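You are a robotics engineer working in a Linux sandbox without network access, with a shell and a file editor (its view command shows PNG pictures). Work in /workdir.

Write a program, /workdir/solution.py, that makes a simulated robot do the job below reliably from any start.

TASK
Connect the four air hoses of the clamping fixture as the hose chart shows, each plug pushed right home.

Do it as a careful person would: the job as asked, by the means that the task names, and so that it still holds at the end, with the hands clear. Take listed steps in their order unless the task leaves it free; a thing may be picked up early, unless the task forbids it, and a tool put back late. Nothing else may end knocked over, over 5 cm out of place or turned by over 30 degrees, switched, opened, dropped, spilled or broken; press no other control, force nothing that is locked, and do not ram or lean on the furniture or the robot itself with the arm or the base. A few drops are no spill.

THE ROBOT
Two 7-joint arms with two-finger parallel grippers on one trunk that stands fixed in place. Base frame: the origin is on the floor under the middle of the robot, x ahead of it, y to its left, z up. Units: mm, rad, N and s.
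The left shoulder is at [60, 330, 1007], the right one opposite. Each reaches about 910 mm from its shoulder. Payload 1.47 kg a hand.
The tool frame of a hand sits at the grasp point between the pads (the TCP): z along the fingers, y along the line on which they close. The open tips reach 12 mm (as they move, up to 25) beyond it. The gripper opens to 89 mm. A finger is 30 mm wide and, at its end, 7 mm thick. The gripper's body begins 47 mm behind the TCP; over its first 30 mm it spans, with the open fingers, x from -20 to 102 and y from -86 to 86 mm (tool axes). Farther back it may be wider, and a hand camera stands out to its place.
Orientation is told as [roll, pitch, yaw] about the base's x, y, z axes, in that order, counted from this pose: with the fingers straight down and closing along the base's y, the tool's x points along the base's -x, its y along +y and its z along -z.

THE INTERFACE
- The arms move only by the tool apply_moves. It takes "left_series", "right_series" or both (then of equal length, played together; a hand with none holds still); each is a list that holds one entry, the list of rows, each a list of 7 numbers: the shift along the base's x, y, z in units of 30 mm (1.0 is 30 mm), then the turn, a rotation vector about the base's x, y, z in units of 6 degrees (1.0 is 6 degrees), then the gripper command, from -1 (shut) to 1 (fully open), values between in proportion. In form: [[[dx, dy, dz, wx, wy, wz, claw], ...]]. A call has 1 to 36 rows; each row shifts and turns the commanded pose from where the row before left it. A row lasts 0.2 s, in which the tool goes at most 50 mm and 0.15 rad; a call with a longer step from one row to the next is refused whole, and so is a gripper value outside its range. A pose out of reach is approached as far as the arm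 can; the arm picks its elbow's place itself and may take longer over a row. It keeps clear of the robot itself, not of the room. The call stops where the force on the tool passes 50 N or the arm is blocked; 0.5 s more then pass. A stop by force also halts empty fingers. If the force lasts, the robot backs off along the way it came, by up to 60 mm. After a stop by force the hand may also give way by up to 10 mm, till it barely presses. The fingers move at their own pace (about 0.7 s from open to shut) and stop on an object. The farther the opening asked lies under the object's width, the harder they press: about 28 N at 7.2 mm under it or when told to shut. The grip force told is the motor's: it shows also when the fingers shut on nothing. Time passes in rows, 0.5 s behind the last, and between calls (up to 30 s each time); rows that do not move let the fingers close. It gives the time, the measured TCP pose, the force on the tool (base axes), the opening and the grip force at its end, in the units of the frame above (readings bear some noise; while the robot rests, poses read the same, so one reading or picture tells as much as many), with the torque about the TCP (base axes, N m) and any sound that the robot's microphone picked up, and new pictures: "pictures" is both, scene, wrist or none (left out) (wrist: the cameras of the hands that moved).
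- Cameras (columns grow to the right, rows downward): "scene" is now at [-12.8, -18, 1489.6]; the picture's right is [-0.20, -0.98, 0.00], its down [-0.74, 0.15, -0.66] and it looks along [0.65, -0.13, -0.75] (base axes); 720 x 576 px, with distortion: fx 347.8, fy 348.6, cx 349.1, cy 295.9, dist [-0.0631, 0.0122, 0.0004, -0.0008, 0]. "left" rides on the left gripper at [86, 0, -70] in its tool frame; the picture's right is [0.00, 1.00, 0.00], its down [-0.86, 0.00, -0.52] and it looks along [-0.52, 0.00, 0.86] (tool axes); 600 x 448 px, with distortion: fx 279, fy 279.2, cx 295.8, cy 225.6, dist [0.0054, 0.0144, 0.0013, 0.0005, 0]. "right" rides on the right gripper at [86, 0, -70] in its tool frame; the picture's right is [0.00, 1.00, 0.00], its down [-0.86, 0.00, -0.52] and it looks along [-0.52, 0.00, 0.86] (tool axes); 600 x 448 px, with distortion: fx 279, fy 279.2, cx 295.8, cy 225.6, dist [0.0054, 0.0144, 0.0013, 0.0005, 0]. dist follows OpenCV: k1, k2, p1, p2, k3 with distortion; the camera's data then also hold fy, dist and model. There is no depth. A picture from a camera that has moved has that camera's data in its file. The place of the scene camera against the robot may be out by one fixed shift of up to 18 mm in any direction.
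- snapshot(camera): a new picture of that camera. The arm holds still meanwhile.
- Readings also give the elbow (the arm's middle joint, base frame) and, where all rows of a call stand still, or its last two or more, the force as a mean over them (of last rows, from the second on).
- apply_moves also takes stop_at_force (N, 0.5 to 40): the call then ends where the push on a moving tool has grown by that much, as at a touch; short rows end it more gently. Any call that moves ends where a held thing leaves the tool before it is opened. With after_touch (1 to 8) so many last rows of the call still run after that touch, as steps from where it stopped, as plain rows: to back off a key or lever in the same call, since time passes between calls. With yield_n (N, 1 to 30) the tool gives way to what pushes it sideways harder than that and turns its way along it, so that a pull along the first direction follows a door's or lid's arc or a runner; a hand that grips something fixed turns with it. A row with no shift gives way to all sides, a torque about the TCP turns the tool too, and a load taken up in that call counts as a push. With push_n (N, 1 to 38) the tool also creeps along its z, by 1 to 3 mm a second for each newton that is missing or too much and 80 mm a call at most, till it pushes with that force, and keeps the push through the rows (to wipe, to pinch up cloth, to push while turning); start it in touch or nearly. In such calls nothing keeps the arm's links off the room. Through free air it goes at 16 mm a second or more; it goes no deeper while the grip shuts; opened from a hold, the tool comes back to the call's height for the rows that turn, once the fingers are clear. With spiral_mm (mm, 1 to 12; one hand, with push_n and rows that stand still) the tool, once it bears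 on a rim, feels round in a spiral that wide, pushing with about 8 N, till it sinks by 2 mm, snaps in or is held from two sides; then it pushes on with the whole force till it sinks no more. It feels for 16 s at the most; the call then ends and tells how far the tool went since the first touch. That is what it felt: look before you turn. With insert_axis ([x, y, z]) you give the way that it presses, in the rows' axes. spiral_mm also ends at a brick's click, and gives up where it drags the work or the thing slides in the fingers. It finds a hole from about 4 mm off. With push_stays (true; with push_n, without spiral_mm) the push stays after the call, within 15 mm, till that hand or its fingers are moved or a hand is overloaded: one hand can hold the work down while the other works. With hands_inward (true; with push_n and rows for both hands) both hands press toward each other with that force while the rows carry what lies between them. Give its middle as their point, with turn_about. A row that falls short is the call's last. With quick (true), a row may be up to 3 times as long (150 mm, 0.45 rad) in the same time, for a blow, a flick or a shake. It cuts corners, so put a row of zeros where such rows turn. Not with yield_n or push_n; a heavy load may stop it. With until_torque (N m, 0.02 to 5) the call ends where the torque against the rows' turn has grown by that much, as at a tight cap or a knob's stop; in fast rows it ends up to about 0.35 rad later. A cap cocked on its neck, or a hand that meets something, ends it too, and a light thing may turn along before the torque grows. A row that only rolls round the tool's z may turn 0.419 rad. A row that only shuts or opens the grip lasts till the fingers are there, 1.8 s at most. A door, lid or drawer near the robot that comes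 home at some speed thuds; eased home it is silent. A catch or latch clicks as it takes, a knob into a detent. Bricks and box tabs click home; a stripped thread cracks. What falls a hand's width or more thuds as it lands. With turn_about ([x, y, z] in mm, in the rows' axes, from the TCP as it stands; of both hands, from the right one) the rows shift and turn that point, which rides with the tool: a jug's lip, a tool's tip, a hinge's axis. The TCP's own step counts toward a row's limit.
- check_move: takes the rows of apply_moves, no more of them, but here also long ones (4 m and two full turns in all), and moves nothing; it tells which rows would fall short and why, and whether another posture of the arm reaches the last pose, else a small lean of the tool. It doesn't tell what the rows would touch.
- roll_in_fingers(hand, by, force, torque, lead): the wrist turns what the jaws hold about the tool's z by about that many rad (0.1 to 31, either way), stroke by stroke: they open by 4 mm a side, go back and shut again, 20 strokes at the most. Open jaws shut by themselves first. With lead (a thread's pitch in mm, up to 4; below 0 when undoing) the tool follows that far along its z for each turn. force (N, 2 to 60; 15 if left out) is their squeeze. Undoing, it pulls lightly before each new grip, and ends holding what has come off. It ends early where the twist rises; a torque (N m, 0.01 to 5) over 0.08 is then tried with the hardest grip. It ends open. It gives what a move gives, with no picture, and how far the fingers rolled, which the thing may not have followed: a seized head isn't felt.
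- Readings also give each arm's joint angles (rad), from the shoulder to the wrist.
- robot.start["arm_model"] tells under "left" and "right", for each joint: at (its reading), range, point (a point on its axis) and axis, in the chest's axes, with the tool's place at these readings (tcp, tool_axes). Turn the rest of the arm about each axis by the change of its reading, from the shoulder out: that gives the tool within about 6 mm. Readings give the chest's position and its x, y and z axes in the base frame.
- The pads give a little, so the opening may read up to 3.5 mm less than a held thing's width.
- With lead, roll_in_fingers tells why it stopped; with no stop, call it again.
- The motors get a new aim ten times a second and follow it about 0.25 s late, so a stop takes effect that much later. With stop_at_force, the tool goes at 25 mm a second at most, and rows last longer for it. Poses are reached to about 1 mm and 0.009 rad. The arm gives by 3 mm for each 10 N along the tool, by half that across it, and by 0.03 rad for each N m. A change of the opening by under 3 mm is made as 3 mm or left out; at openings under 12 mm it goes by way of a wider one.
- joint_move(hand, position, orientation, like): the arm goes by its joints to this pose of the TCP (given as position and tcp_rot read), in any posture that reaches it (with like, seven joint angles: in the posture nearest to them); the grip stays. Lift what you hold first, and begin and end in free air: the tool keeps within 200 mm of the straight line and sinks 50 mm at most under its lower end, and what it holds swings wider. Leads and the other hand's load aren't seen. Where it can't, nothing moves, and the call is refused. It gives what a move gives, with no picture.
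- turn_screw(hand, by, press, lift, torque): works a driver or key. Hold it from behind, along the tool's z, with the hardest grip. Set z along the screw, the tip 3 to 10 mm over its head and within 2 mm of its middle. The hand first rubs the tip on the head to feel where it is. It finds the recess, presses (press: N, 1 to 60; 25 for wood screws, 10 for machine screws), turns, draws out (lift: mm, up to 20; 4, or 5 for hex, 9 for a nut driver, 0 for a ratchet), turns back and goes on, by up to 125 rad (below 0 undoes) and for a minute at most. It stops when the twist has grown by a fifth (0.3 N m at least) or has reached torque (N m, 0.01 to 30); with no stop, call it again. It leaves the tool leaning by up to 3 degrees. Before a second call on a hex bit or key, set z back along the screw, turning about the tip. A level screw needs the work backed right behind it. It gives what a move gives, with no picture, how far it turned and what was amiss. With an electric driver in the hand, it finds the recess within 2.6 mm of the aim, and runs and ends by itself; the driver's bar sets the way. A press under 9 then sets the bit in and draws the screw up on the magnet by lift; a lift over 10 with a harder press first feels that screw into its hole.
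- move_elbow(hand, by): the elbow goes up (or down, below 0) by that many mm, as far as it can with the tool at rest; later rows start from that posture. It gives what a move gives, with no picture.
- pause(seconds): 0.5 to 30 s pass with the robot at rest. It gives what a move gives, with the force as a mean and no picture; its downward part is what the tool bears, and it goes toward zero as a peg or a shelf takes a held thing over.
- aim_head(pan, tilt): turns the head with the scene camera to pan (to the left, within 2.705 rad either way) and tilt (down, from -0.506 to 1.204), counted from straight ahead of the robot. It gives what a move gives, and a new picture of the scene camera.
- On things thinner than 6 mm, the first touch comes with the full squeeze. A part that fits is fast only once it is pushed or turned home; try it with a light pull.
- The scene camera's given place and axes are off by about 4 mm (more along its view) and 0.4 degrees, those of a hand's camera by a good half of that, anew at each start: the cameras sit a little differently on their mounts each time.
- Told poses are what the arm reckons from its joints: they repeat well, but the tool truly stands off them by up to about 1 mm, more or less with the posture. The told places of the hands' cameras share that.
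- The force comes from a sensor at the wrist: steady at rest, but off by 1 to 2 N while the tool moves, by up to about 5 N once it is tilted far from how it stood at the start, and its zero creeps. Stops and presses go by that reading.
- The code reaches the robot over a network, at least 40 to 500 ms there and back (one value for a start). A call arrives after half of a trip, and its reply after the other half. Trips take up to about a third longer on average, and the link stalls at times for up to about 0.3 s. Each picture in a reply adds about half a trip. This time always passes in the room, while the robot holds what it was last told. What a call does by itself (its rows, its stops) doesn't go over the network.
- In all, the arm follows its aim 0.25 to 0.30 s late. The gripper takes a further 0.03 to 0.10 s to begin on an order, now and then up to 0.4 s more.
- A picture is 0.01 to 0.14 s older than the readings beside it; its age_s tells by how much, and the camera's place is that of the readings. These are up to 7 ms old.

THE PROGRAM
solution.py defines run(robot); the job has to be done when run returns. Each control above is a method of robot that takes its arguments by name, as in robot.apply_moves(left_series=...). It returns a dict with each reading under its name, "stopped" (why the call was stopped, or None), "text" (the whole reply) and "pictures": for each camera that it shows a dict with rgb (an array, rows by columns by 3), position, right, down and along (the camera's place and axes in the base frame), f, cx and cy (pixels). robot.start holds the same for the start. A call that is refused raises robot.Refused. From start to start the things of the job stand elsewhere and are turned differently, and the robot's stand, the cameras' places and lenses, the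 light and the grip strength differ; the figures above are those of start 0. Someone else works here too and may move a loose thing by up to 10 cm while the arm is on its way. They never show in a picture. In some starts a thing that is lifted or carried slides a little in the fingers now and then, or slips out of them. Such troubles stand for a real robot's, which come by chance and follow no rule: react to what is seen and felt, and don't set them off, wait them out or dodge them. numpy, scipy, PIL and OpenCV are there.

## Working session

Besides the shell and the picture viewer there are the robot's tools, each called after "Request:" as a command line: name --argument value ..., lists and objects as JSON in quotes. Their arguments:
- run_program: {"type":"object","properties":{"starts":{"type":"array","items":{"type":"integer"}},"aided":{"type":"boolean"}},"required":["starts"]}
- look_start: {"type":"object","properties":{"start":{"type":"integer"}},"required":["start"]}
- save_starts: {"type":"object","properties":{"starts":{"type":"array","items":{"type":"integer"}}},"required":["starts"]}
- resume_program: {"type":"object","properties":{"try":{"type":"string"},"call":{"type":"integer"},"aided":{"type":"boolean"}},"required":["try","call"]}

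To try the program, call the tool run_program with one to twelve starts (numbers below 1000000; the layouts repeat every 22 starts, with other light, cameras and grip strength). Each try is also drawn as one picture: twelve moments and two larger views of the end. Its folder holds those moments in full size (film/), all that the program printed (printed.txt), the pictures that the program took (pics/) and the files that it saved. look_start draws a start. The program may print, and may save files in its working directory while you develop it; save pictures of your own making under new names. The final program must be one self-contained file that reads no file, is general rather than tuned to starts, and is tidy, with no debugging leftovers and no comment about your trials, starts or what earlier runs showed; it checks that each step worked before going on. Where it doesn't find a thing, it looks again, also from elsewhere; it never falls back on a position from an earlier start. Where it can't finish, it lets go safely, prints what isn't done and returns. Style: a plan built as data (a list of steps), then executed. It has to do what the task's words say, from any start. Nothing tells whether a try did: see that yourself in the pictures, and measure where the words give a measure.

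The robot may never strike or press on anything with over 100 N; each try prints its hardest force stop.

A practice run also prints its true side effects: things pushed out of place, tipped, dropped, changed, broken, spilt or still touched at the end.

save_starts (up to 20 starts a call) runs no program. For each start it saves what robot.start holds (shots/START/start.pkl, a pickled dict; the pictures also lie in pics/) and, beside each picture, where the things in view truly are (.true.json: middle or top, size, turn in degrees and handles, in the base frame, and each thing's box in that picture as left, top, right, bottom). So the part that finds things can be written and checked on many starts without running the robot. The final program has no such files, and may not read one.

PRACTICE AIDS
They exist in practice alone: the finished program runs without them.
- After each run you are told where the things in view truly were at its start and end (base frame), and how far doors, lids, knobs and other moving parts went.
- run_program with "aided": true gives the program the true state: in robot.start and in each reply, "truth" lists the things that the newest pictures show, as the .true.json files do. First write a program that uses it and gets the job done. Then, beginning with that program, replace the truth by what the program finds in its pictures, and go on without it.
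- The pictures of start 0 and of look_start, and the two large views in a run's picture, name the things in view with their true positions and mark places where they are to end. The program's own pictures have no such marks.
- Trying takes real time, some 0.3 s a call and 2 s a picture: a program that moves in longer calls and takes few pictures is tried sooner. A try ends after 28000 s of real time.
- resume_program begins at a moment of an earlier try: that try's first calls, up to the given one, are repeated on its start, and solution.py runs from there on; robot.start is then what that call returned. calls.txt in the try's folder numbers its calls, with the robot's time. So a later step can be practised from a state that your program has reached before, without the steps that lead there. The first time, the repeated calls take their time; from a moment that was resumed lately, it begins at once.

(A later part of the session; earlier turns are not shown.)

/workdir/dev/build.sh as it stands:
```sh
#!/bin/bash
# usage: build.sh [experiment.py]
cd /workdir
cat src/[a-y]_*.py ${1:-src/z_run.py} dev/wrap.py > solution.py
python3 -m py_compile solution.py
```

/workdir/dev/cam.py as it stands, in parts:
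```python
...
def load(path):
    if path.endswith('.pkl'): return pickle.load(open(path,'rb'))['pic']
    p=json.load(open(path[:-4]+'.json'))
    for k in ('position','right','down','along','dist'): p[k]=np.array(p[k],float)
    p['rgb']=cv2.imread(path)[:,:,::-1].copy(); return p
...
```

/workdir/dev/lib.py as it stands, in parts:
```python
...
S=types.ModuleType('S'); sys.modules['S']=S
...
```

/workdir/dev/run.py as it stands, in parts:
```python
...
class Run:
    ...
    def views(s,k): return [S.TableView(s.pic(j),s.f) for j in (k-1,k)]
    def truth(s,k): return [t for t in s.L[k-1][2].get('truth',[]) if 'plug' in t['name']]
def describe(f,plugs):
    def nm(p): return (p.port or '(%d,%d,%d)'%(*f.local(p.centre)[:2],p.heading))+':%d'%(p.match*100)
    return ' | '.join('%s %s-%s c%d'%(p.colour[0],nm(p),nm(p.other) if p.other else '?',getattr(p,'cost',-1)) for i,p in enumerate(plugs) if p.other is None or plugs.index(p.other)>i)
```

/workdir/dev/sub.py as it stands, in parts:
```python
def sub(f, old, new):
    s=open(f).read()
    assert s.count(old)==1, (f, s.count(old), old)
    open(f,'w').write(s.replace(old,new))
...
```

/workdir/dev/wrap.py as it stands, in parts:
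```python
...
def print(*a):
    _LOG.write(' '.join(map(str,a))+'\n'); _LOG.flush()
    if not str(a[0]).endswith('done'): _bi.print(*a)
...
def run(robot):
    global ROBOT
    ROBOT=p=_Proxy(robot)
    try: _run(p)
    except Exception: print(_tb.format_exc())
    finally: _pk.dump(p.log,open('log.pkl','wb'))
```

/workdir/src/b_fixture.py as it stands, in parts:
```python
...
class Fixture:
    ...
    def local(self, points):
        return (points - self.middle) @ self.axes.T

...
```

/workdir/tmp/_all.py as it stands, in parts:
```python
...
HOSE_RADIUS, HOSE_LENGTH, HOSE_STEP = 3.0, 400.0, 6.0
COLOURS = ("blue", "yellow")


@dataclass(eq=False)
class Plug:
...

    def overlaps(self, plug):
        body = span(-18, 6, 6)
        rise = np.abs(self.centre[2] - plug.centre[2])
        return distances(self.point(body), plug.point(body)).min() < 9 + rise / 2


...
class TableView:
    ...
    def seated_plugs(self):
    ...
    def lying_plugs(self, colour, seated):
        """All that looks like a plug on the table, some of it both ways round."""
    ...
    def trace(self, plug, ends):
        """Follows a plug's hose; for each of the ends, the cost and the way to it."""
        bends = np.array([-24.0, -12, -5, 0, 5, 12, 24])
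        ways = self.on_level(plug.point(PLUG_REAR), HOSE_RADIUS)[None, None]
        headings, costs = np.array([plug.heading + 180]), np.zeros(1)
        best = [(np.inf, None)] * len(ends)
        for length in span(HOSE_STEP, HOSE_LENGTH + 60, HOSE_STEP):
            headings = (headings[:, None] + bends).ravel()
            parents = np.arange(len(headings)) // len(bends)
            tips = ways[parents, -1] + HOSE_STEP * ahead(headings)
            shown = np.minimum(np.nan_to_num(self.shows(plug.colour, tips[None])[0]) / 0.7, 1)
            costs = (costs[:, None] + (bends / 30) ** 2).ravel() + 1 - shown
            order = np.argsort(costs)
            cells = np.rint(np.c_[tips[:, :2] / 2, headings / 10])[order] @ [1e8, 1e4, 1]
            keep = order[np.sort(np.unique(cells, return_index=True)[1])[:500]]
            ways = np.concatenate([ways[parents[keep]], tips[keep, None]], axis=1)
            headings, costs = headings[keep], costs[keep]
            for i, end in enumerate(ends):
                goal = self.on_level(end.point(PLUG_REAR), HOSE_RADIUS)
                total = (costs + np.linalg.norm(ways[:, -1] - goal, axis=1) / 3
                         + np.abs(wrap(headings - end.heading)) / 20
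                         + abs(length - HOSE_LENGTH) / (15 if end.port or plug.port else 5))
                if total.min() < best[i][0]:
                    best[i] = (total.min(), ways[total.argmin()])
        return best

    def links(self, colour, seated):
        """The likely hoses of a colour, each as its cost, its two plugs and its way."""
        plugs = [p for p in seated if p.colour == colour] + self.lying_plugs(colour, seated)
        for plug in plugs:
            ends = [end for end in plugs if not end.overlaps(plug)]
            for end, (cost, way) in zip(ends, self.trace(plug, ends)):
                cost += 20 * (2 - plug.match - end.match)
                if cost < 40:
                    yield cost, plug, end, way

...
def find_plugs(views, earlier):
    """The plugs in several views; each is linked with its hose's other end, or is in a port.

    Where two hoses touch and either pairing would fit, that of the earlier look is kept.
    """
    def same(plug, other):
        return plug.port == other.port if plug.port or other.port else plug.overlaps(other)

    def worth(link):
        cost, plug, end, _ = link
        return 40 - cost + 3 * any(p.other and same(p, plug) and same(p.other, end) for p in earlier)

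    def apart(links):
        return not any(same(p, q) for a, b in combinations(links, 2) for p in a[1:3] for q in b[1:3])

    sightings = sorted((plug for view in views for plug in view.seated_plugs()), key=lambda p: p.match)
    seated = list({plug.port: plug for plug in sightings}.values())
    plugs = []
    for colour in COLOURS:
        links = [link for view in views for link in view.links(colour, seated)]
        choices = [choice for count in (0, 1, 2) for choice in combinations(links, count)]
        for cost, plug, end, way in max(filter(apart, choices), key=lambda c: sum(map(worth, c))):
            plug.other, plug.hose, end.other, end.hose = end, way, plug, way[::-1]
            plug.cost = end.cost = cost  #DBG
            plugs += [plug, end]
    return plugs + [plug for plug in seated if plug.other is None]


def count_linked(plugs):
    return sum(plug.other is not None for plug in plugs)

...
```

View /workdir/tmp/m.png

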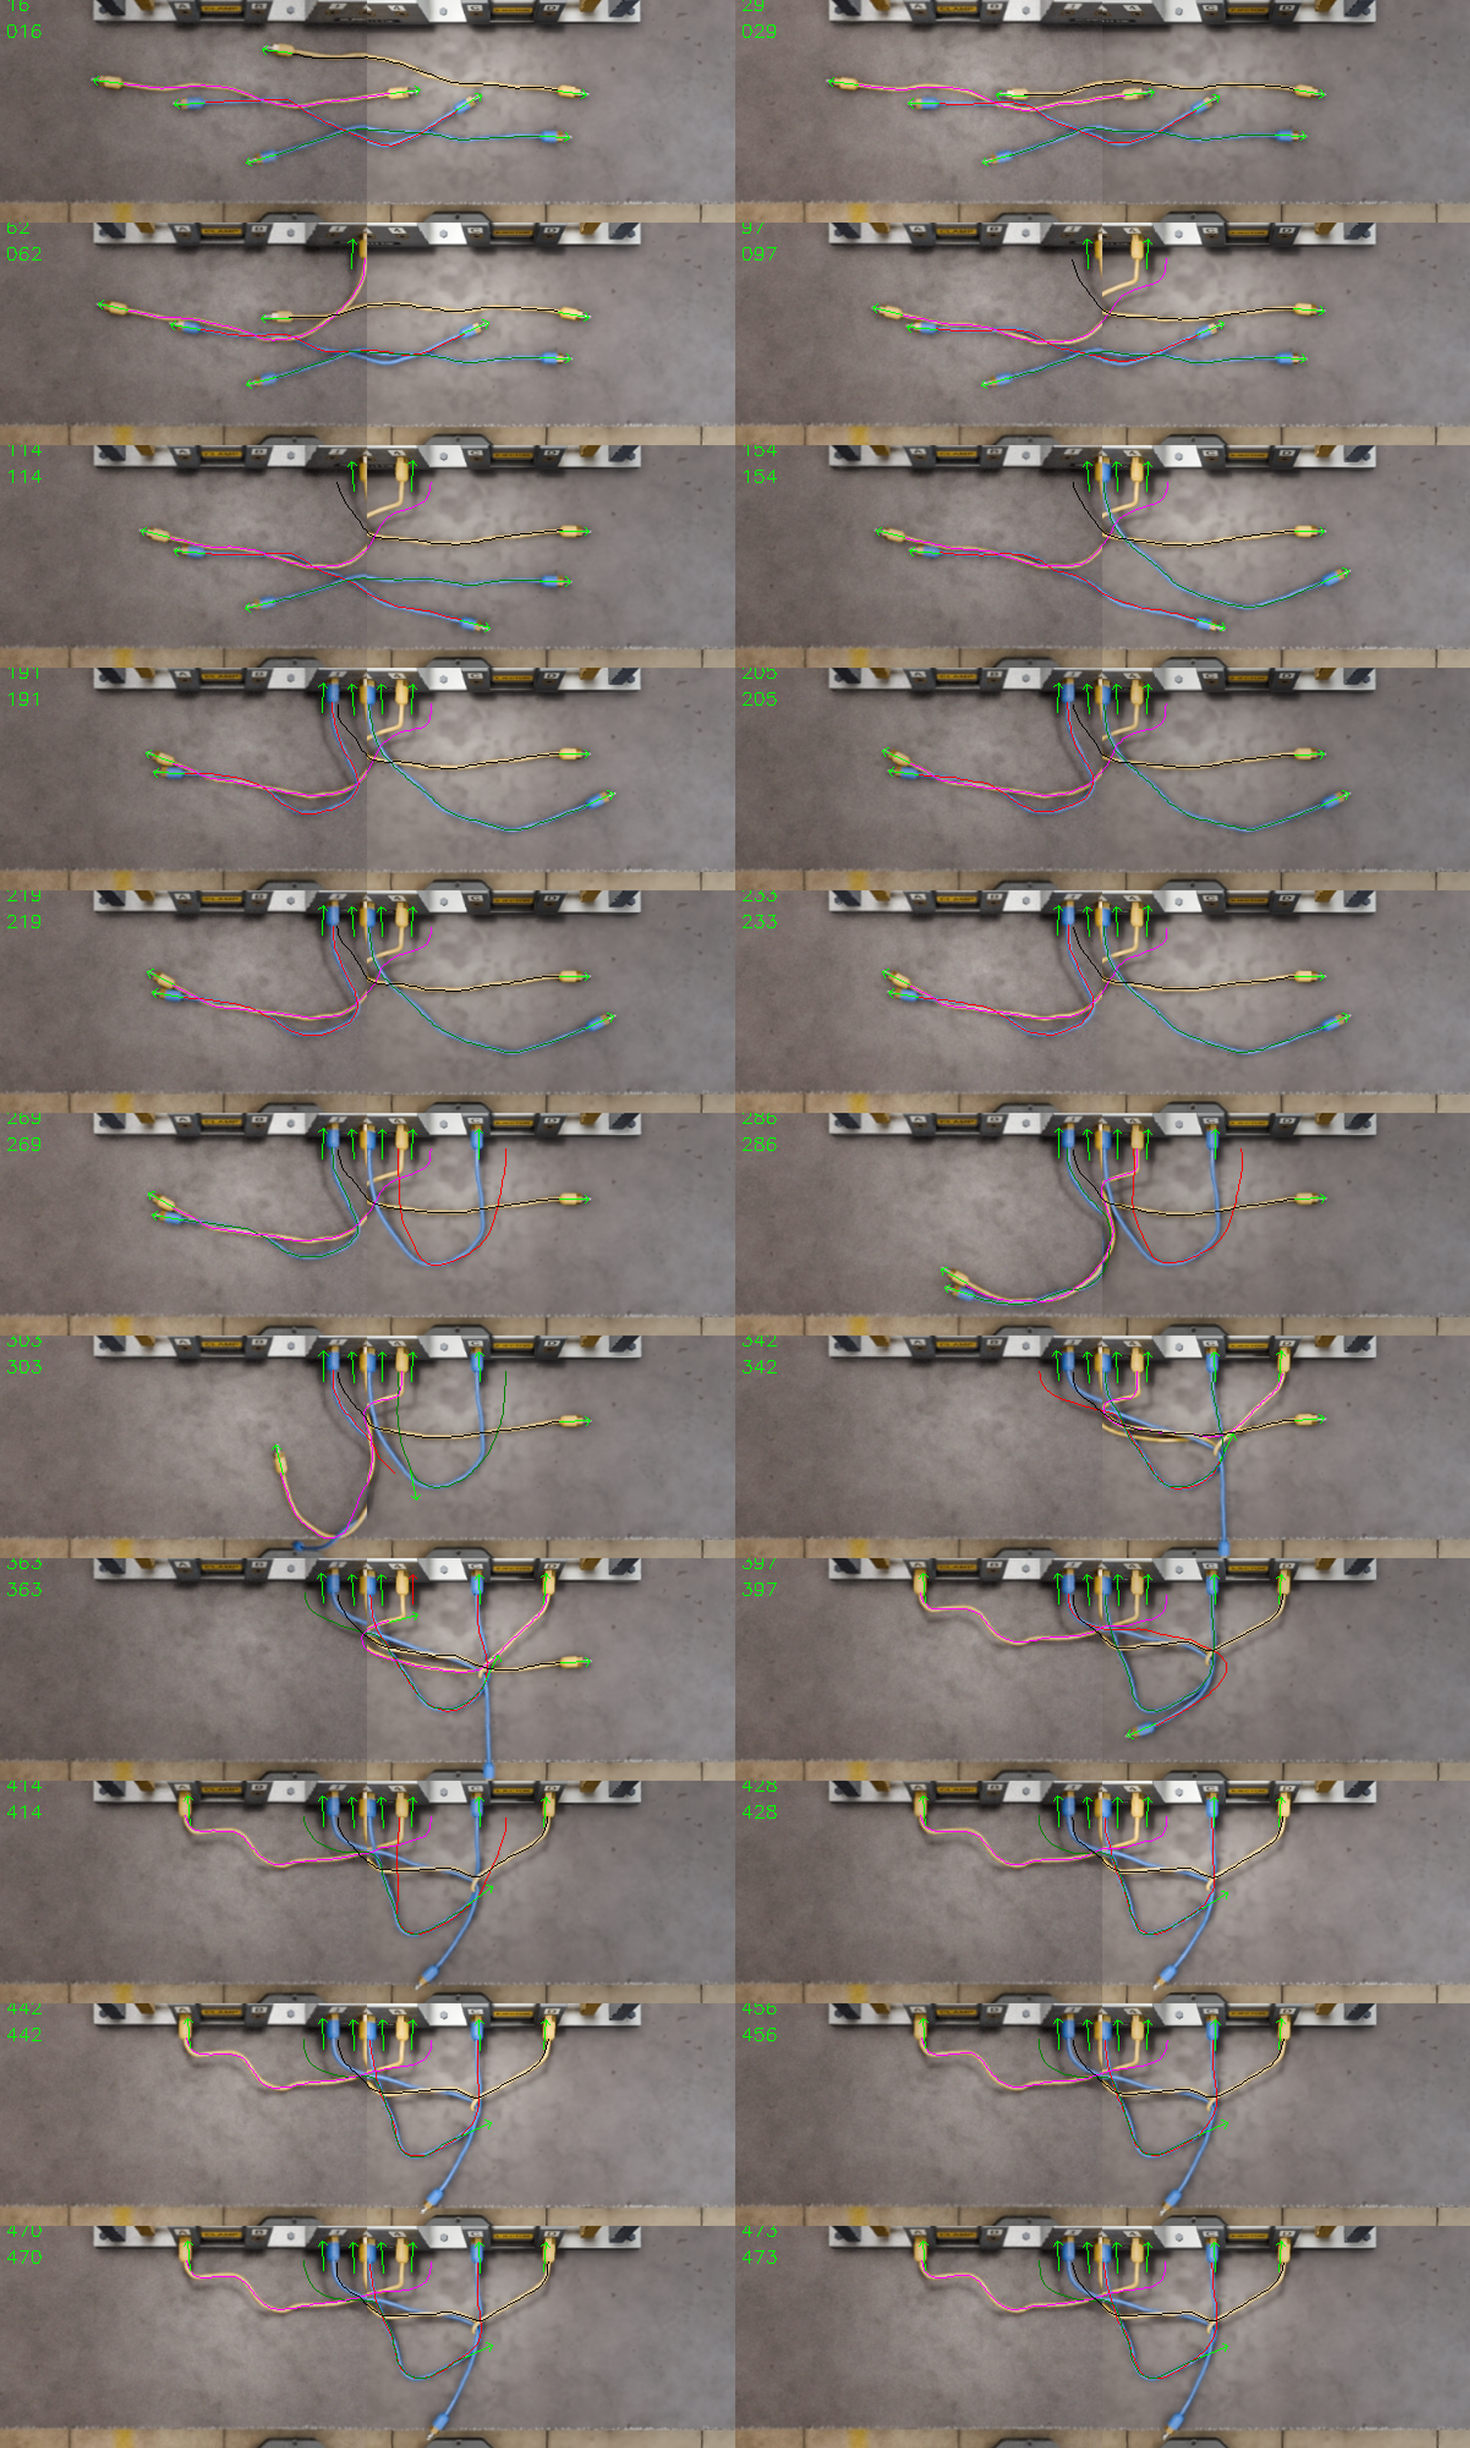

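```bash
cd /workdir && cat dev/run.py; python3 - <<'E'
import pickle,numpy as np
np.set_printoptions(suppress=True,precision=1,linewidth=200)
L=pickle.load(open('runs/029_start25/log.pkl','rb'))
for i in range(400,414):
    n,kw,r=L[i]
    print(i+1,n,{k:(len(v[0]) if 'series' in k else v) for k,v in kw.items()},r.get('right_position'),r.get('right_finger_gap'),r.get('right_contact_force'),r.get('stopped'),r.get('heard'))
E
ls runs/029_start25/pics | tail -40 | head -30
```

```text
import sys; sys.path.insert(0,'/workdir/dev')
from lib import *
import os,time
from scipy.spatial.transform import Rotation
class Run:
    def __init__(s,D):
        s.L=L=pk(D+'/log.pkl'); snaps=[i+1 for i,(n,kw,r) in enumerate(L) if n=='snapshot']
        fs=sorted(x for x in glob.glob(D+'/pics/*.png') if not os.path.basename(x).startswith('000'))
        s.M=dict(zip(snaps,fs)); mid,hd,s.errs=pk(D+'/fixture.pkl'); s.f=S.Fixture(mid,hd)
    def pic(s,k):
        p=PP(s.M[k]); h='left' if 'left' in s.M[k] else 'right'
        r=[r for n,kw,r in s.L[:k] if h+'_tcp_rot' in r][-1]
        turn=Rotation.from_euler("xyz", r[h+"_tcp_rot"]) * Rotation.from_euler("z", np.pi)
        p.position+=turn.as_matrix()@np.diag([1,-1,-1.])@s.errs[h=='right']; return p
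    def views(s,k): return [S.TableView(s.pic(j),s.f) for j in (k-1,k)]
    def truth(s,k): return [t for t in s.L[k-1][2].get('truth',[]) if 'plug' in t['name']]
def describe(f,plugs):
    def nm(p): return (p.port or '(%d,%d,%d)'%(*f.local(p.centre)[:2],p.heading))+':%d'%(p.match*100)
    return ' | '.join('%s %s-%s c%d'%(p.colour[0],nm(p),nm(p.other) if p.other else '?',getattr(p,'cost',-1)) for i,p in enumerate(plugs) if p.other is None or plugs.index(p.other)>i)
401 snapshot {'camera': 'right'} None None None None None
402 apply_moves {'right_series': 2} [444.0, 27.8, 882.9] 21.7 [0.8, 0.2, 0.1] None None
403 apply_moves {'right_series': 3} [468.0, -32.3, 879.5] 21.7 [0.2, 1.2, -0.2] None None
404 apply_moves {'right_series': 4} [467.5, -32.2, 789.9] 21.7 [0.3, 0.9, -0.3] None None
405 apply_moves {'right_series': 15, 'stop_at_force': 3} [467.7, -31.3, 764.7] 21.7 [0.5, 1.0, 0.2] stopped in row 13 (right hand): the force on the tool changed by as much as was asked; the commanded pose now lies on the row's line, as far along as the tool got None
406 apply_moves {'right_series': 1} [466.4, -32.5, 765.4] 21.7 [0.0, 1.0, -0.1] None None
407 apply_moves {'right_series': 2} [466.3, -32.3, 765.5] 15.6 [0.1, 1.2, -0.1] None None
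408 apply_moves {'right_series': 10, 'stop_at_force': 12} [462.5, -4.7, 799.5] 15.6 [2.5, -1.1, -0.5] None None
409 apply_moves {'right_series': 9, 'stop_at_force': 4} [460.9, -4.1, 766.6] 15.6 [2.9, -1.5, 0.1] None None
410 apply_moves {'right_series': 2} [458.8, -2.8, 765.8] 25.5 [1.1, 0.1, -0.1] None None
411 apply_moves {'right_series': 6} [459.7, -3.6, 884.1] 25.8 [2.1, -1.2, -1.8] None None
412 apply_moves {'left_series': 15, 'right_series': 15} [462.1, -169.3, 1098.4] 88.9 [0.6, 0.9, -0.6] None thud
413 snapshot {'camera': 'left'} None None None None None
414 snapshot {'camera': 'right'} None None None None None
441_left.json
441_left.png
444_left.json
444_left.png
445_right.json
445_right.png
449_right.json
449_right.png
461_left.json
461_left.png
462_right.json
462_right.png
467_right.json
467_right.png
476_left.json
476_left.png
477_right.json
477_right.png
481_right.json
481_right.png
491_left.json
491_left.png
492_right.json
492_right.png
496_right.json
496_right.png
505_left.json
505_left.png
506_right.json
506_right.png
```

```bash
cd /workdir && cat > tmp/t1.py <<'E'
exec(open('/workdir/dev/run.py').read())
R=Run('runs/029_start25')
for k in (303,342,414,442):
    V=R.views(k); print(k,[(t['name'][:1],tuple(np.round(R.f.local(np.array(t['centre'])))) ) for t in R.truth(k) if t['name'][0]=='b'])
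    seated=list({p.port:p for p in sorted((p for v in V for p in v.seated_plugs()),key=lambda p:p.match)}.values())
    for v in V:
        print('  ',[('(%d,%d,%d):%d'%(*R.f.local(p.centre)[:2],p.heading,p.match*100)) for p in v.lying_plugs('blue',seated)])
        def nm(p): return (p.port or '(%d,%d,%d)'%(*R.f.local(p.centre)[:2],p.heading))
        print('     ',['%s-%s c%d L%d'%(nm(a),nm(b),c,6*len(w)) for c,a,b,w in v.links('blue',seated) if c<30])
V=R.views(414)
cv2.imwrite('tmp/m.png',np.hstack([np.clip(V[1].picture.rgb,0,255).astype(np.uint8)[:,:,::-1],cv2.cvtColor((255*V[1].layers['blue']).astype(np.uint8),cv2.COLOR_GRAY2BGR)]))
E
python3 tmp/t1.py 2>&1 | sed 's/np.float64//g'
```

```text
303 [('b', ((-302.0), (79.0), (-167.0))), ('b', ((-8.0), (65.0), (1.0))), ('b', ((-8.0), (-23.0), (1.0))), ('b', ((-8.0), (-166.0), (1.0)))]
   ['(-184,-67,-167):63']
      ['C-3 c4 L420', 'C-(-184,-67,-167) c25 L270', '3-C c3 L420', '3-(-184,-67,-167) c25 L156', '(-184,-67,-167)-3 c25 L156']
   []
      ['C-3 c4 L426', '3-C c4 L426']
342 [('b', ((-287.0), (-179.0), (-45.0))), ('b', ((-8.0), (65.0), (1.0))), ('b', ((-8.0), (-23.0), (1.0))), ('b', ((-8.0), (-166.0), (1.0)))]
   ['(-284,-169,172):87', '(-262,-161,29):78', '(-144,-187,-49):74', '(-89,-40,175):70', '(-79,-29,86):67', '(-85,-48,-118):66', '(-224,-164,152):63', '(-198,-167,14):63', '(-71,-47,-65):63']
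      ['C-1 c17 L468', 'C-3 c8 L420', 'C-(-284,-169,172) c16 L252', 'C-(-262,-161,29) c23 L276', 'C-(-89,-40,175) c22 L372', 'C-(-79,-29,86) c20 L360', 'C-(-85,-48,-118) c24 L378', 'C-(-224,-164,152) c25 L198', 'C-(-71,-47,-65) c25 L372', '1-C c18 L468', '1-3 c21 L180', '1-(-144,-187,-49) c15 L336', '1-(-85,-48,-118) c28 L114', '3-C c9 L420', '3-1 c21 L174', '3-(-144,-187,-49) c18 L270', '(-284,-169,172)-C c17 L252', '(-144,-187,-49)-1 c16 L330', '(-144,-187,-49)-3 c18 L270', '(-79,-29,86)-C c26 L258', '(-85,-48,-118)-1 c29 L114', '(-224,-164,152)-C c24 L198']
   ['(-285,-178,179):97', '(-80,-11,79):72', '(-91,-25,-159):70', '(-155,-180,-57):68', '(-127,-183,-27):66', '(-93,-43,-119):63', '(-74,-27,-89):62']
      ['C-1 c22 L468', 'C-3 c7 L426', 'C-(-285,-178,179) c13 L258', 'C-(-80,-11,79) c18 L354', 'C-(-91,-25,-159) c21 L372', 'C-(-93,-43,-119) c22 L360', 'C-(-74,-27,-89) c22 L378', '1-C c21 L468', '1-3 c21 L186', '1-(-155,-180,-57) c16 L348', '1-(-127,-183,-27) c15 L372', '1-(-93,-43,-119) c27 L150', '1-(-74,-27,-89) c28 L126', '3-C c7 L426', '3-(-155,-180,-57) c19 L270', '3-(-127,-183,-27) c18 L294', '(-285,-178,179)-C c13 L252', '(-80,-11,79)-C c18 L354', '(-155,-180,-57)-1 c16 L348', '(-155,-180,-57)-3 c19 L270', '(-127,-183,-27)-1 c15 L372', '(-127,-183,-27)-3 c18 L294', '(-93,-43,-119)-1 c27 L150', '(-74,-27,-89)-1 c28 L126']
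414 [('b', ((-253.0), (-87.0), (-38.0))), ('b', ((-8.0), (65.0), (1.0))), ('b', ((-8.0), (-23.0), (1.0))), ('b', ((-8.0), (-166.0), (1.0)))]
   ['(-251,-87,136):90', '(-108,-175,-107):70', '(-86,-34,166):66', '(-110,-164,148):66', '(-64,-34,75):63', '(-65,-53,-82):63', '(-182,-38,172):62']
      ['C-1 c22 L468', 'C-3 c7 L426', 'C-(-251,-87,136) c16 L258', 'C-(-86,-34,166) c21 L384', 'C-(-110,-164,148) c29 L84', 'C-(-64,-34,75) c21 L378', 'C-(-65,-53,-82) c21 L384', 'C-(-182,-38,172) c26 L282', '1-C c11 L360', '1-3 c20 L174', '1-(-108,-175,-107) c23 L246', '1-(-65,-53,-82) c28 L120', '3-C c8 L426', '3-1 c20 L174', '3-(-108,-175,-107) c25 L342', '3-(-110,-164,148) c24 L348', '3-(-182,-38,172) c27 L150', '(-251,-87,136)-C c16 L258', '(-108,-175,-107)-1 c23 L252', '(-108,-175,-107)-3 c29 L168', '(-110,-164,148)-C c28 L84', '(-64,-34,75)-C c26 L222', '(-65,-53,-82)-1 c28 L120', '(-182,-38,172)-1 c26 L216', '(-182,-38,172)-3 c28 L150']
   ['(-252,-87,137):98', '(-132,-165,-52):71', '(-80,-21,-156):65', '(-65,-7,73):64', '(-154,-150,158):63', '(-62,-21,-4):62']
      ['C-1 c24 L468', 'C-3 c8 L426', 'C-(-252,-87,137) c15 L240', 'C-(-80,-21,-156) c22 L384', 'C-(-65,-7,73) c22 L366', 'C-(-154,-150,158) c29 L126', 'C-(-62,-21,-4) c17 L360', '1-C c22 L468', '1-3 c20 L186', '1-(-132,-165,-52) c14 L366', '1-(-154,-150,158) c22 L384', '3-C c8 L420', '3-1 c21 L186', '3-(-132,-165,-52) c17 L294', '3-(-154,-150,158) c25 L306', '(-252,-87,137)-C c15 L240', '(-132,-165,-52)-1 c14 L372', '(-132,-165,-52)-3 c17 L294', '(-65,-7,73)-C c28 L228', '(-65,-7,73)-3 c23 L468', '(-154,-150,158)-C c29 L126', '(-62,-21,-4)-C c17 L360']
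442 [('b', ((-254.0), (-94.0), (-38.0))), ('b', ((-8.0), (65.0), (1.0))), ('b', ((-8.0), (-23.0), (1.0))), ('b', ((-8.0), (-166.0), (1.0)))]
   ['(-252,-94,142):89', '(-67,-22,81):69', '(-78,-30,160):69', '(-100,-31,21):68', '(-124,-173,-41):65', '(-67,-49,-79):64', '(-178,-39,172):63', '(-186,-46,91):62']
      ['C-3 c9 L426', 'C-(-252,-94,142) c16 L246', 'C-(-67,-22,81) c19 L378', 'C-(-78,-30,160) c22 L390', 'C-(-100,-31,21) c17 L330', 'C-(-67,-49,-79) c23 L378', 'C-(-178,-39,172) c28 L288', 'C-(-186,-46,91) c23 L246', '1-C c13 L360', '1-3 c19 L180', '1-(-252,-94,142) c13 L420', '1-(-67,-49,-79) c28 L120', '1-(-186,-46,91) c18 L408', '3-C c10 L426', '3-1 c19 L180', '3-(-124,-173,-41) c19 L300', '3-(-178,-39,172) c28 L144', '(-252,-94,142)-C c16 L246', '(-67,-22,81)-C c26 L234', '(-67,-22,81)-3 c23 L468', '(-67,-22,81)-(-100,-31,21) c29 L384', '(-100,-31,21)-C c17 L330', '(-124,-173,-41)-3 c18 L294', '(-67,-49,-79)-1 c28 L120', '(-178,-39,172)-1 c26 L216', '(-178,-39,172)-3 c28 L144', '(-186,-46,91)-C c22 L246']
   ['(-254,-94,141):97', '(-109,-163,-10):72', '(-148,-161,-65):69', '(-68,-3,75):67', '(-82,-16,-166):67', '(-70,-27,-82):63', '(-163,-145,154):62']
      ['C-1 c24 L468', 'C-3 c7 L420', 'C-(-254,-94,141) c14 L240', 'C-(-68,-3,75) c19 L366', 'C-(-82,-16,-166) c22 L384', 'C-(-70,-27,-82) c21 L372', 'C-(-163,-145,154) c28 L132', '1-C c22 L468', '1-3 c20 L192', '1-(-109,-163,-10) c13 L390', '1-(-148,-161,-65) c16 L354', '1-(-70,-27,-82) c27 L138', '1-(-163,-145,154) c22 L330', '3-C c7 L420', '3-1 c20 L192', '3-(-109,-163,-10) c17 L312', '3-(-148,-161,-65) c19 L276', '3-(-163,-145,154) c26 L294', '(-254,-94,141)-C c13 L240', '(-109,-163,-10)-1 c13 L390', '(-109,-163,-10)-3 c16 L306', '(-148,-161,-65)-1 c15 L360', '(-148,-161,-65)-3 c19 L276', '(-68,-3,75)-C c28 L234',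 '(-68,-3,75)-3 c23 L468', '(-70,-27,-82)-1 c27 L132', '(-163,-145,154)-C c28 L132']
```

View /workdir/tmp/m.png

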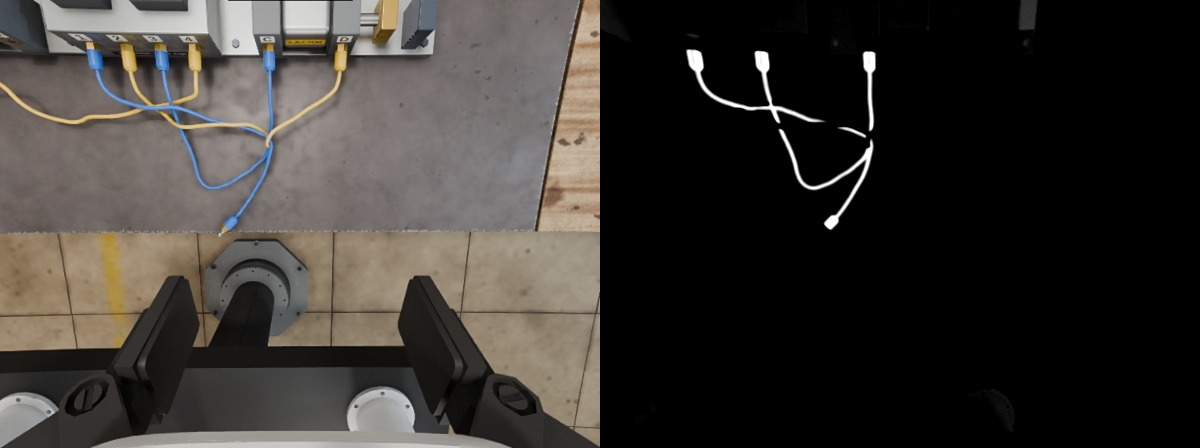

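```bash
cd /workdir && cp -r src src_v4 && cat dev/sub.py && python3 - <<'E'
exec(open('/workdir/dev/sub.py').read())
sub(d,'''        bends = np.array([-24.0, -12, -5, 0, 5, 12, 24])''','''        bends = np.array([-45.0, -24, -12, -5, 0, 5, 12, 24, 45])''')
sub(d,'''                cost += 20 * (2 - plug.match - end.match)
                if cost < 40:''','''                cost += 50 * (2 - plug.match - end.match)
                if cost < WORST_LINK:''')
sub(d,'''COLOURS = ("blue", "yellow")
''','''COLOURS = ("blue", "yellow")
WORST_LINK = 55.0
''')
sub(d,'''    def overlaps(self, plug):
''','''    def distance(self, plug):
        """How far it would have had to move to be the other plug; one in a port stays there."""
        if self.port or plug.port:
            return 0 if self.port == plug.port else np.inf
        return np.linalg.norm(self.centre - plug.centre)

    def overlaps(self, plug):
''')
sub(d,'''    Where two hoses touch and either pairing would fit, that of the earlier look is kept.
    """''','''    Where hoses touch or cross, the pairing that keeps their ends nearest to the earlier ones wins.
    """''')
sub(d,'''        return 40 - cost + 3 * any(p.other and same(p, plug) and same(p.other, end) for p in earlier)
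''','''        drift = min([p.distance(plug) + p.other.distance(end)
                     for p in earlier if p.other and p.colour == plug.colour] + [500])
        return WORST_LINK - cost + (500 - drift) / 30
''')
E
dev/build.sh; cat > tmp/t2.py <<'E'
exec(open('/workdir/dev/run.py').read())
import sys
from multiprocessing import Pool
def one(D):
    R=Run(D); out=[]; earlier=[]
    ks=sorted(int(os.path.basename(f)[:3]) for f in glob.glob(D+'/*_survey.png'))
    for k in ks:
        t0=time.process_time()
        V=R.views(k); P=S.find_plugs(V,earlier); dt=time.process_time()-t0
        T=[t for t in R.truth(k)]+[t for t in R.truth(k-1)]
        lying=[p for p in P if not p.port]
        real=[p.match for p in lying if any(t['name'][0]==p.colour[0] and np.linalg.norm(np.array(t['centre'])-p.centre)<14 for t in T)]
        fake=[p.match for p in lying if not any(t['name'][0]==p.colour[0] and np.linalg.norm(np.array(t['centre'])-p.centre)<14 for t in T)]
        out.append((D,k,dt,real,fake,describe(R.f,P),S.count_linked(P)))
        earlier=P
    return out
with Pool(4) as p: res=p.map(one,sys.argv[1:])
allr=[]
for o in res:
    for D,k,dt,real,fake,txt,n in o:
        allr+=real
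        if fake or n<8 or (real and min(real)<0.8) or ('029_start25' in D and k in(97,191,269,414)): print(D[5:],k,'%.1fs'%dt,'fake',np.round(fake,2),txt)
print(np.percentile(allr,[0,1,2,5,10,50]),len(allr))
E
nproc; time python3 tmp/t2.py runs/029_start2[358] runs/029_start32
```

```text
def sub(f, old, new):
    s=open(f).read()
    assert s.count(old)==1, (f, s.count(old), old)
    open(f,'w').write(s.replace(old,new))
a,b,d,h,m,z=['/workdir/src/%s.py'%x for x in ('a_geo','b_fixture','d_hoses','h_hand','m_job','z_run')]
2
029_start25 97 7.2s fake [] b (-119,265,86):96-(-120,-158,-67):96 c7 | b (-163,-276,-90):97-(-197,156,104):97 c3 | y (-94,316,76):93-2:86 c15 | y (-92,-303,-92):95-4:91 c19
029_start25 191 7.3s fake [] b 1:96-(-118,292,86):97 c13 | b (-157,-341,-66):97-3:95 c5 | y (-95,305,68):91-2:87 c17 | y (-90,-303,-88):94-4:90 c39
029_start25 269 7.1s fake [] b C:98-3:95 c6 | b (-117,294,80):97-1:96 c14 | y 2:87-(-92,303,61):92 c17 | y (-90,-304,-88):93-4:90 c41
029_start25 303 6.1s fake [0.64] b 1:96-(-184,-67,-167):63 c51 | b 3:95-C:98 c5 | y (-144,130,11):95-2:87 c18 | y (-89,-305,-87):95-4:90 c40
029_start25 363 7.2s fake [0.73] b (-144,-188,-49):72-1:93 c26 | b C:98-3:95 c8 | y 2:87-D:90 c17 | y (-116,-305,-85):96-4:90 c28
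029_start25 414 7.3s fake [0.72] b C:98-3:95 c9 | b 1:95-(-132,-165,-52):71 c24 | y 4:88-A:88 c22 | y D:91-2:87 c16
029_start32 16 4.8s fake [] b (-211,249,107):97-(-76,-168,-72):98 c3 | b (-136,-286,-83):97-(-194,148,99):95 c5 | y (-18,-128,-72):78-(-121,298,101):94 c15 | y (-45,110,92):89-(-28,-329,-89):94 c10
029_start32 33 5.2s fake [] b (-80,-169,-74):97-(-213,248,108):97 c4 | b (-194,148,99):94-(-136,-286,-82):97 c5 | y (-118,296,92):93-(-58,-128,-64):74 c17 | y (-46,110,76):88-(-28,-323,-80):94 c11
029_start32 46 5.1s fake [] b (-80,-169,-73):98-(-213,248,108):97 c3 | b (-136,-286,-82):97-(-194,148,99):94 c5 | y (-59,-127,-63):79-(-119,297,90):92 c15 | y (-28,-321,-80):94-(-108,112,91):77 c16
029_start32 59 4.3s fake [] b (-107,-175,-74):97-(-213,249,108):97 c3 | b (-194,147,99):93-(-136,-286,-82):97 c5 | y (-119,298,90):94-(-98,-128,-66):78 c14 | y (-107,112,80):85-(-30,-311,-69):93 c13
[0.75 0.79 0.84 0.89 0.9  0.95] 245
real	4m6.534s
user	6m56.013s
sys	0m4.451s
```

```bash
cd /workdir; grep -h -E "hover|pinch|relay|rake|touch|short|mouth" runs/029_start32/dbg.txt | cut -c1-150 | head -70
```

```text
  [11] touch 0.79
  [18] rake right 10 -42.36 -53.18 88.97
  [22] touch 4.66
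  [35] rake right 4 -56.30 66.99 61.52
  [39] touch 0.06
  [48] rake right 4 -78.79 -90.18 48.81
  [52] touch -0.04
  [61] relay right (-7, 0)
  [63] hover [ -97.5 -130.7] -66.35 m 0.85 vs survey [ 2.1 -0.2  0. ] room 10.85 true-seen [-0.6 -0.1  0.6] 90
  [67] touch 5.41
  [69] pinch 16.00
  [80] hover [-110.3  112.2] 81.98 m 0.95 vs survey [-2.  1.  0.] room 25.58 true-seen [ 0.9 -1.1  0.6] 90
  [84] touch 0.60
  [88] mouth 4 -0.19 0.01 0.89
  [108] mouth 4 -0.03 0.13 0.89
  [108] short 0.59 0.13 0.92 ([625.0, -186.0, 787.0], 90)
  [113] relay right (-7, 0)
  [115] hover [-106.8 -176.9] -76.37 m 0.97 vs survey [0.6 0.  0. ] room 8.26 true-seen [-0.9 -0.7  0.6] 90
  [119] touch 5.51
  [121] pinch 15.60
  [132] hover [ -89.8 -208.5] -89.39 m 0.98 vs survey [ 0.9 -0.2  0. ] room 38.82 true-seen [-0.4 -0.8  0.6] 90
  [136] touch 0.30
  [140] mouth 1 -0.24 -0.05 0.89
  [162] mouth 1 -0.33 0.17 0.89
  [162] short 0.57 0.02 0.98 ([624.0, -54.0, 788.0], 88)
  [169] hover [-200.4 -131.9] -94.13 m 0.90 vs survey [0.8 0.4 0. ] room 28.97 true-seen [ 0.5 -1.3  0.6] 90
  [173] touch 0.60
  [177] mouth 2 -0.39 0.02 0.89
  [196] mouth 2 -0.40 0.10 0.89
  [196] short 0.53 0.12 0.92 ([625.0, -98.0, 787.0], 90)
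  [201] relay left (-7, 180)
  [203] hover [-200.9  145.7] 97.50 m 0.88 vs survey [-2.6 -0.3  0. ] room 8.18 true-seen [ 2.1 -0.   0.6] 90
  [207] touch 4.51
  [209] pinch 15.60
  [220] hover [-231.9  150.3] 101.09 m 0.99 vs survey [-1.2  1.9  0. ] room 32.38 true-seen [ 1.1 -2.   0.6] 90
  [224] touch 0.50
  [228] mouth 3 -0.42 0.01 0.90
  [246] mouth 3 -0.34 0.33 0.91
  [246] short 0.60 -0.11 0.98 ([624.0, -142.0, 788.0], 88)
  [253] hover [-243.5  305. ] 101.73 m 0.98 vs survey [0.6 3.  0. ] room 99.00 true-seen [ 0.3 -2.3  0.6] 90
  [257] touch 0.40
  [261] mouth B -0.65 -0.62 0.78
  [282] mouth B -0.30 -0.75 0.78
  [282] short 0.14 -0.25 0.98 ([625.0, 46.0, 787.0], 91)
  [289] hover [-130.8 -308.2] -47.11 m 0.98 vs survey [2.  0.1 0. ] room 99.00 true-seen [-0.5 -0.6  0.6] 90
  [293] touch 0.50
  [297] mouth C 0.01 0.94 0.85
  [316] mouth C -0.08 0.99 0.86
  [316] short -0.10 0.34 0.98 ([625.0, -285.0, 787.0], 90)
  [321] relay right (-7, 0)
  [323] hover [-155.7 -188.9] -70.10 m 0.95 vs survey [1.7 0.7 0. ] room 8.55 true-seen [-0.9 -0.7  0.6] 90
  [327] touch 5.21
  [329] pinch 15.60
  [340] hover [-163.1 -215. ] -79.13 m 0.95 vs survey [2.4 0.8 0. ] room 99.00 true-seen [-0.8 -0.4  0.6] 90
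  [344] touch 0.50
  [348] mouth D -0.03 -0.10 0.79
  [367] mouth D -0.12 0.08 0.80
  [367] short -0.34 0.72 0.92 ([625.0, -382.0, 787.0], 90)
  [374] hover [-114.7  317.5] 57.75 m 0.95 vs survey [-0.8  2.2  0. ] room 99.00 true-seen [ 0.2 -1.5  0.6] 90
  [378] touch 0.50
  [382] mouth A -0.70 0.30 0.87
  [404] mouth A -0.58 0.37 0.88
  [404] short 0.34 -0.23 0.92 ([625.0, 142.0, 787.0], 90)
```

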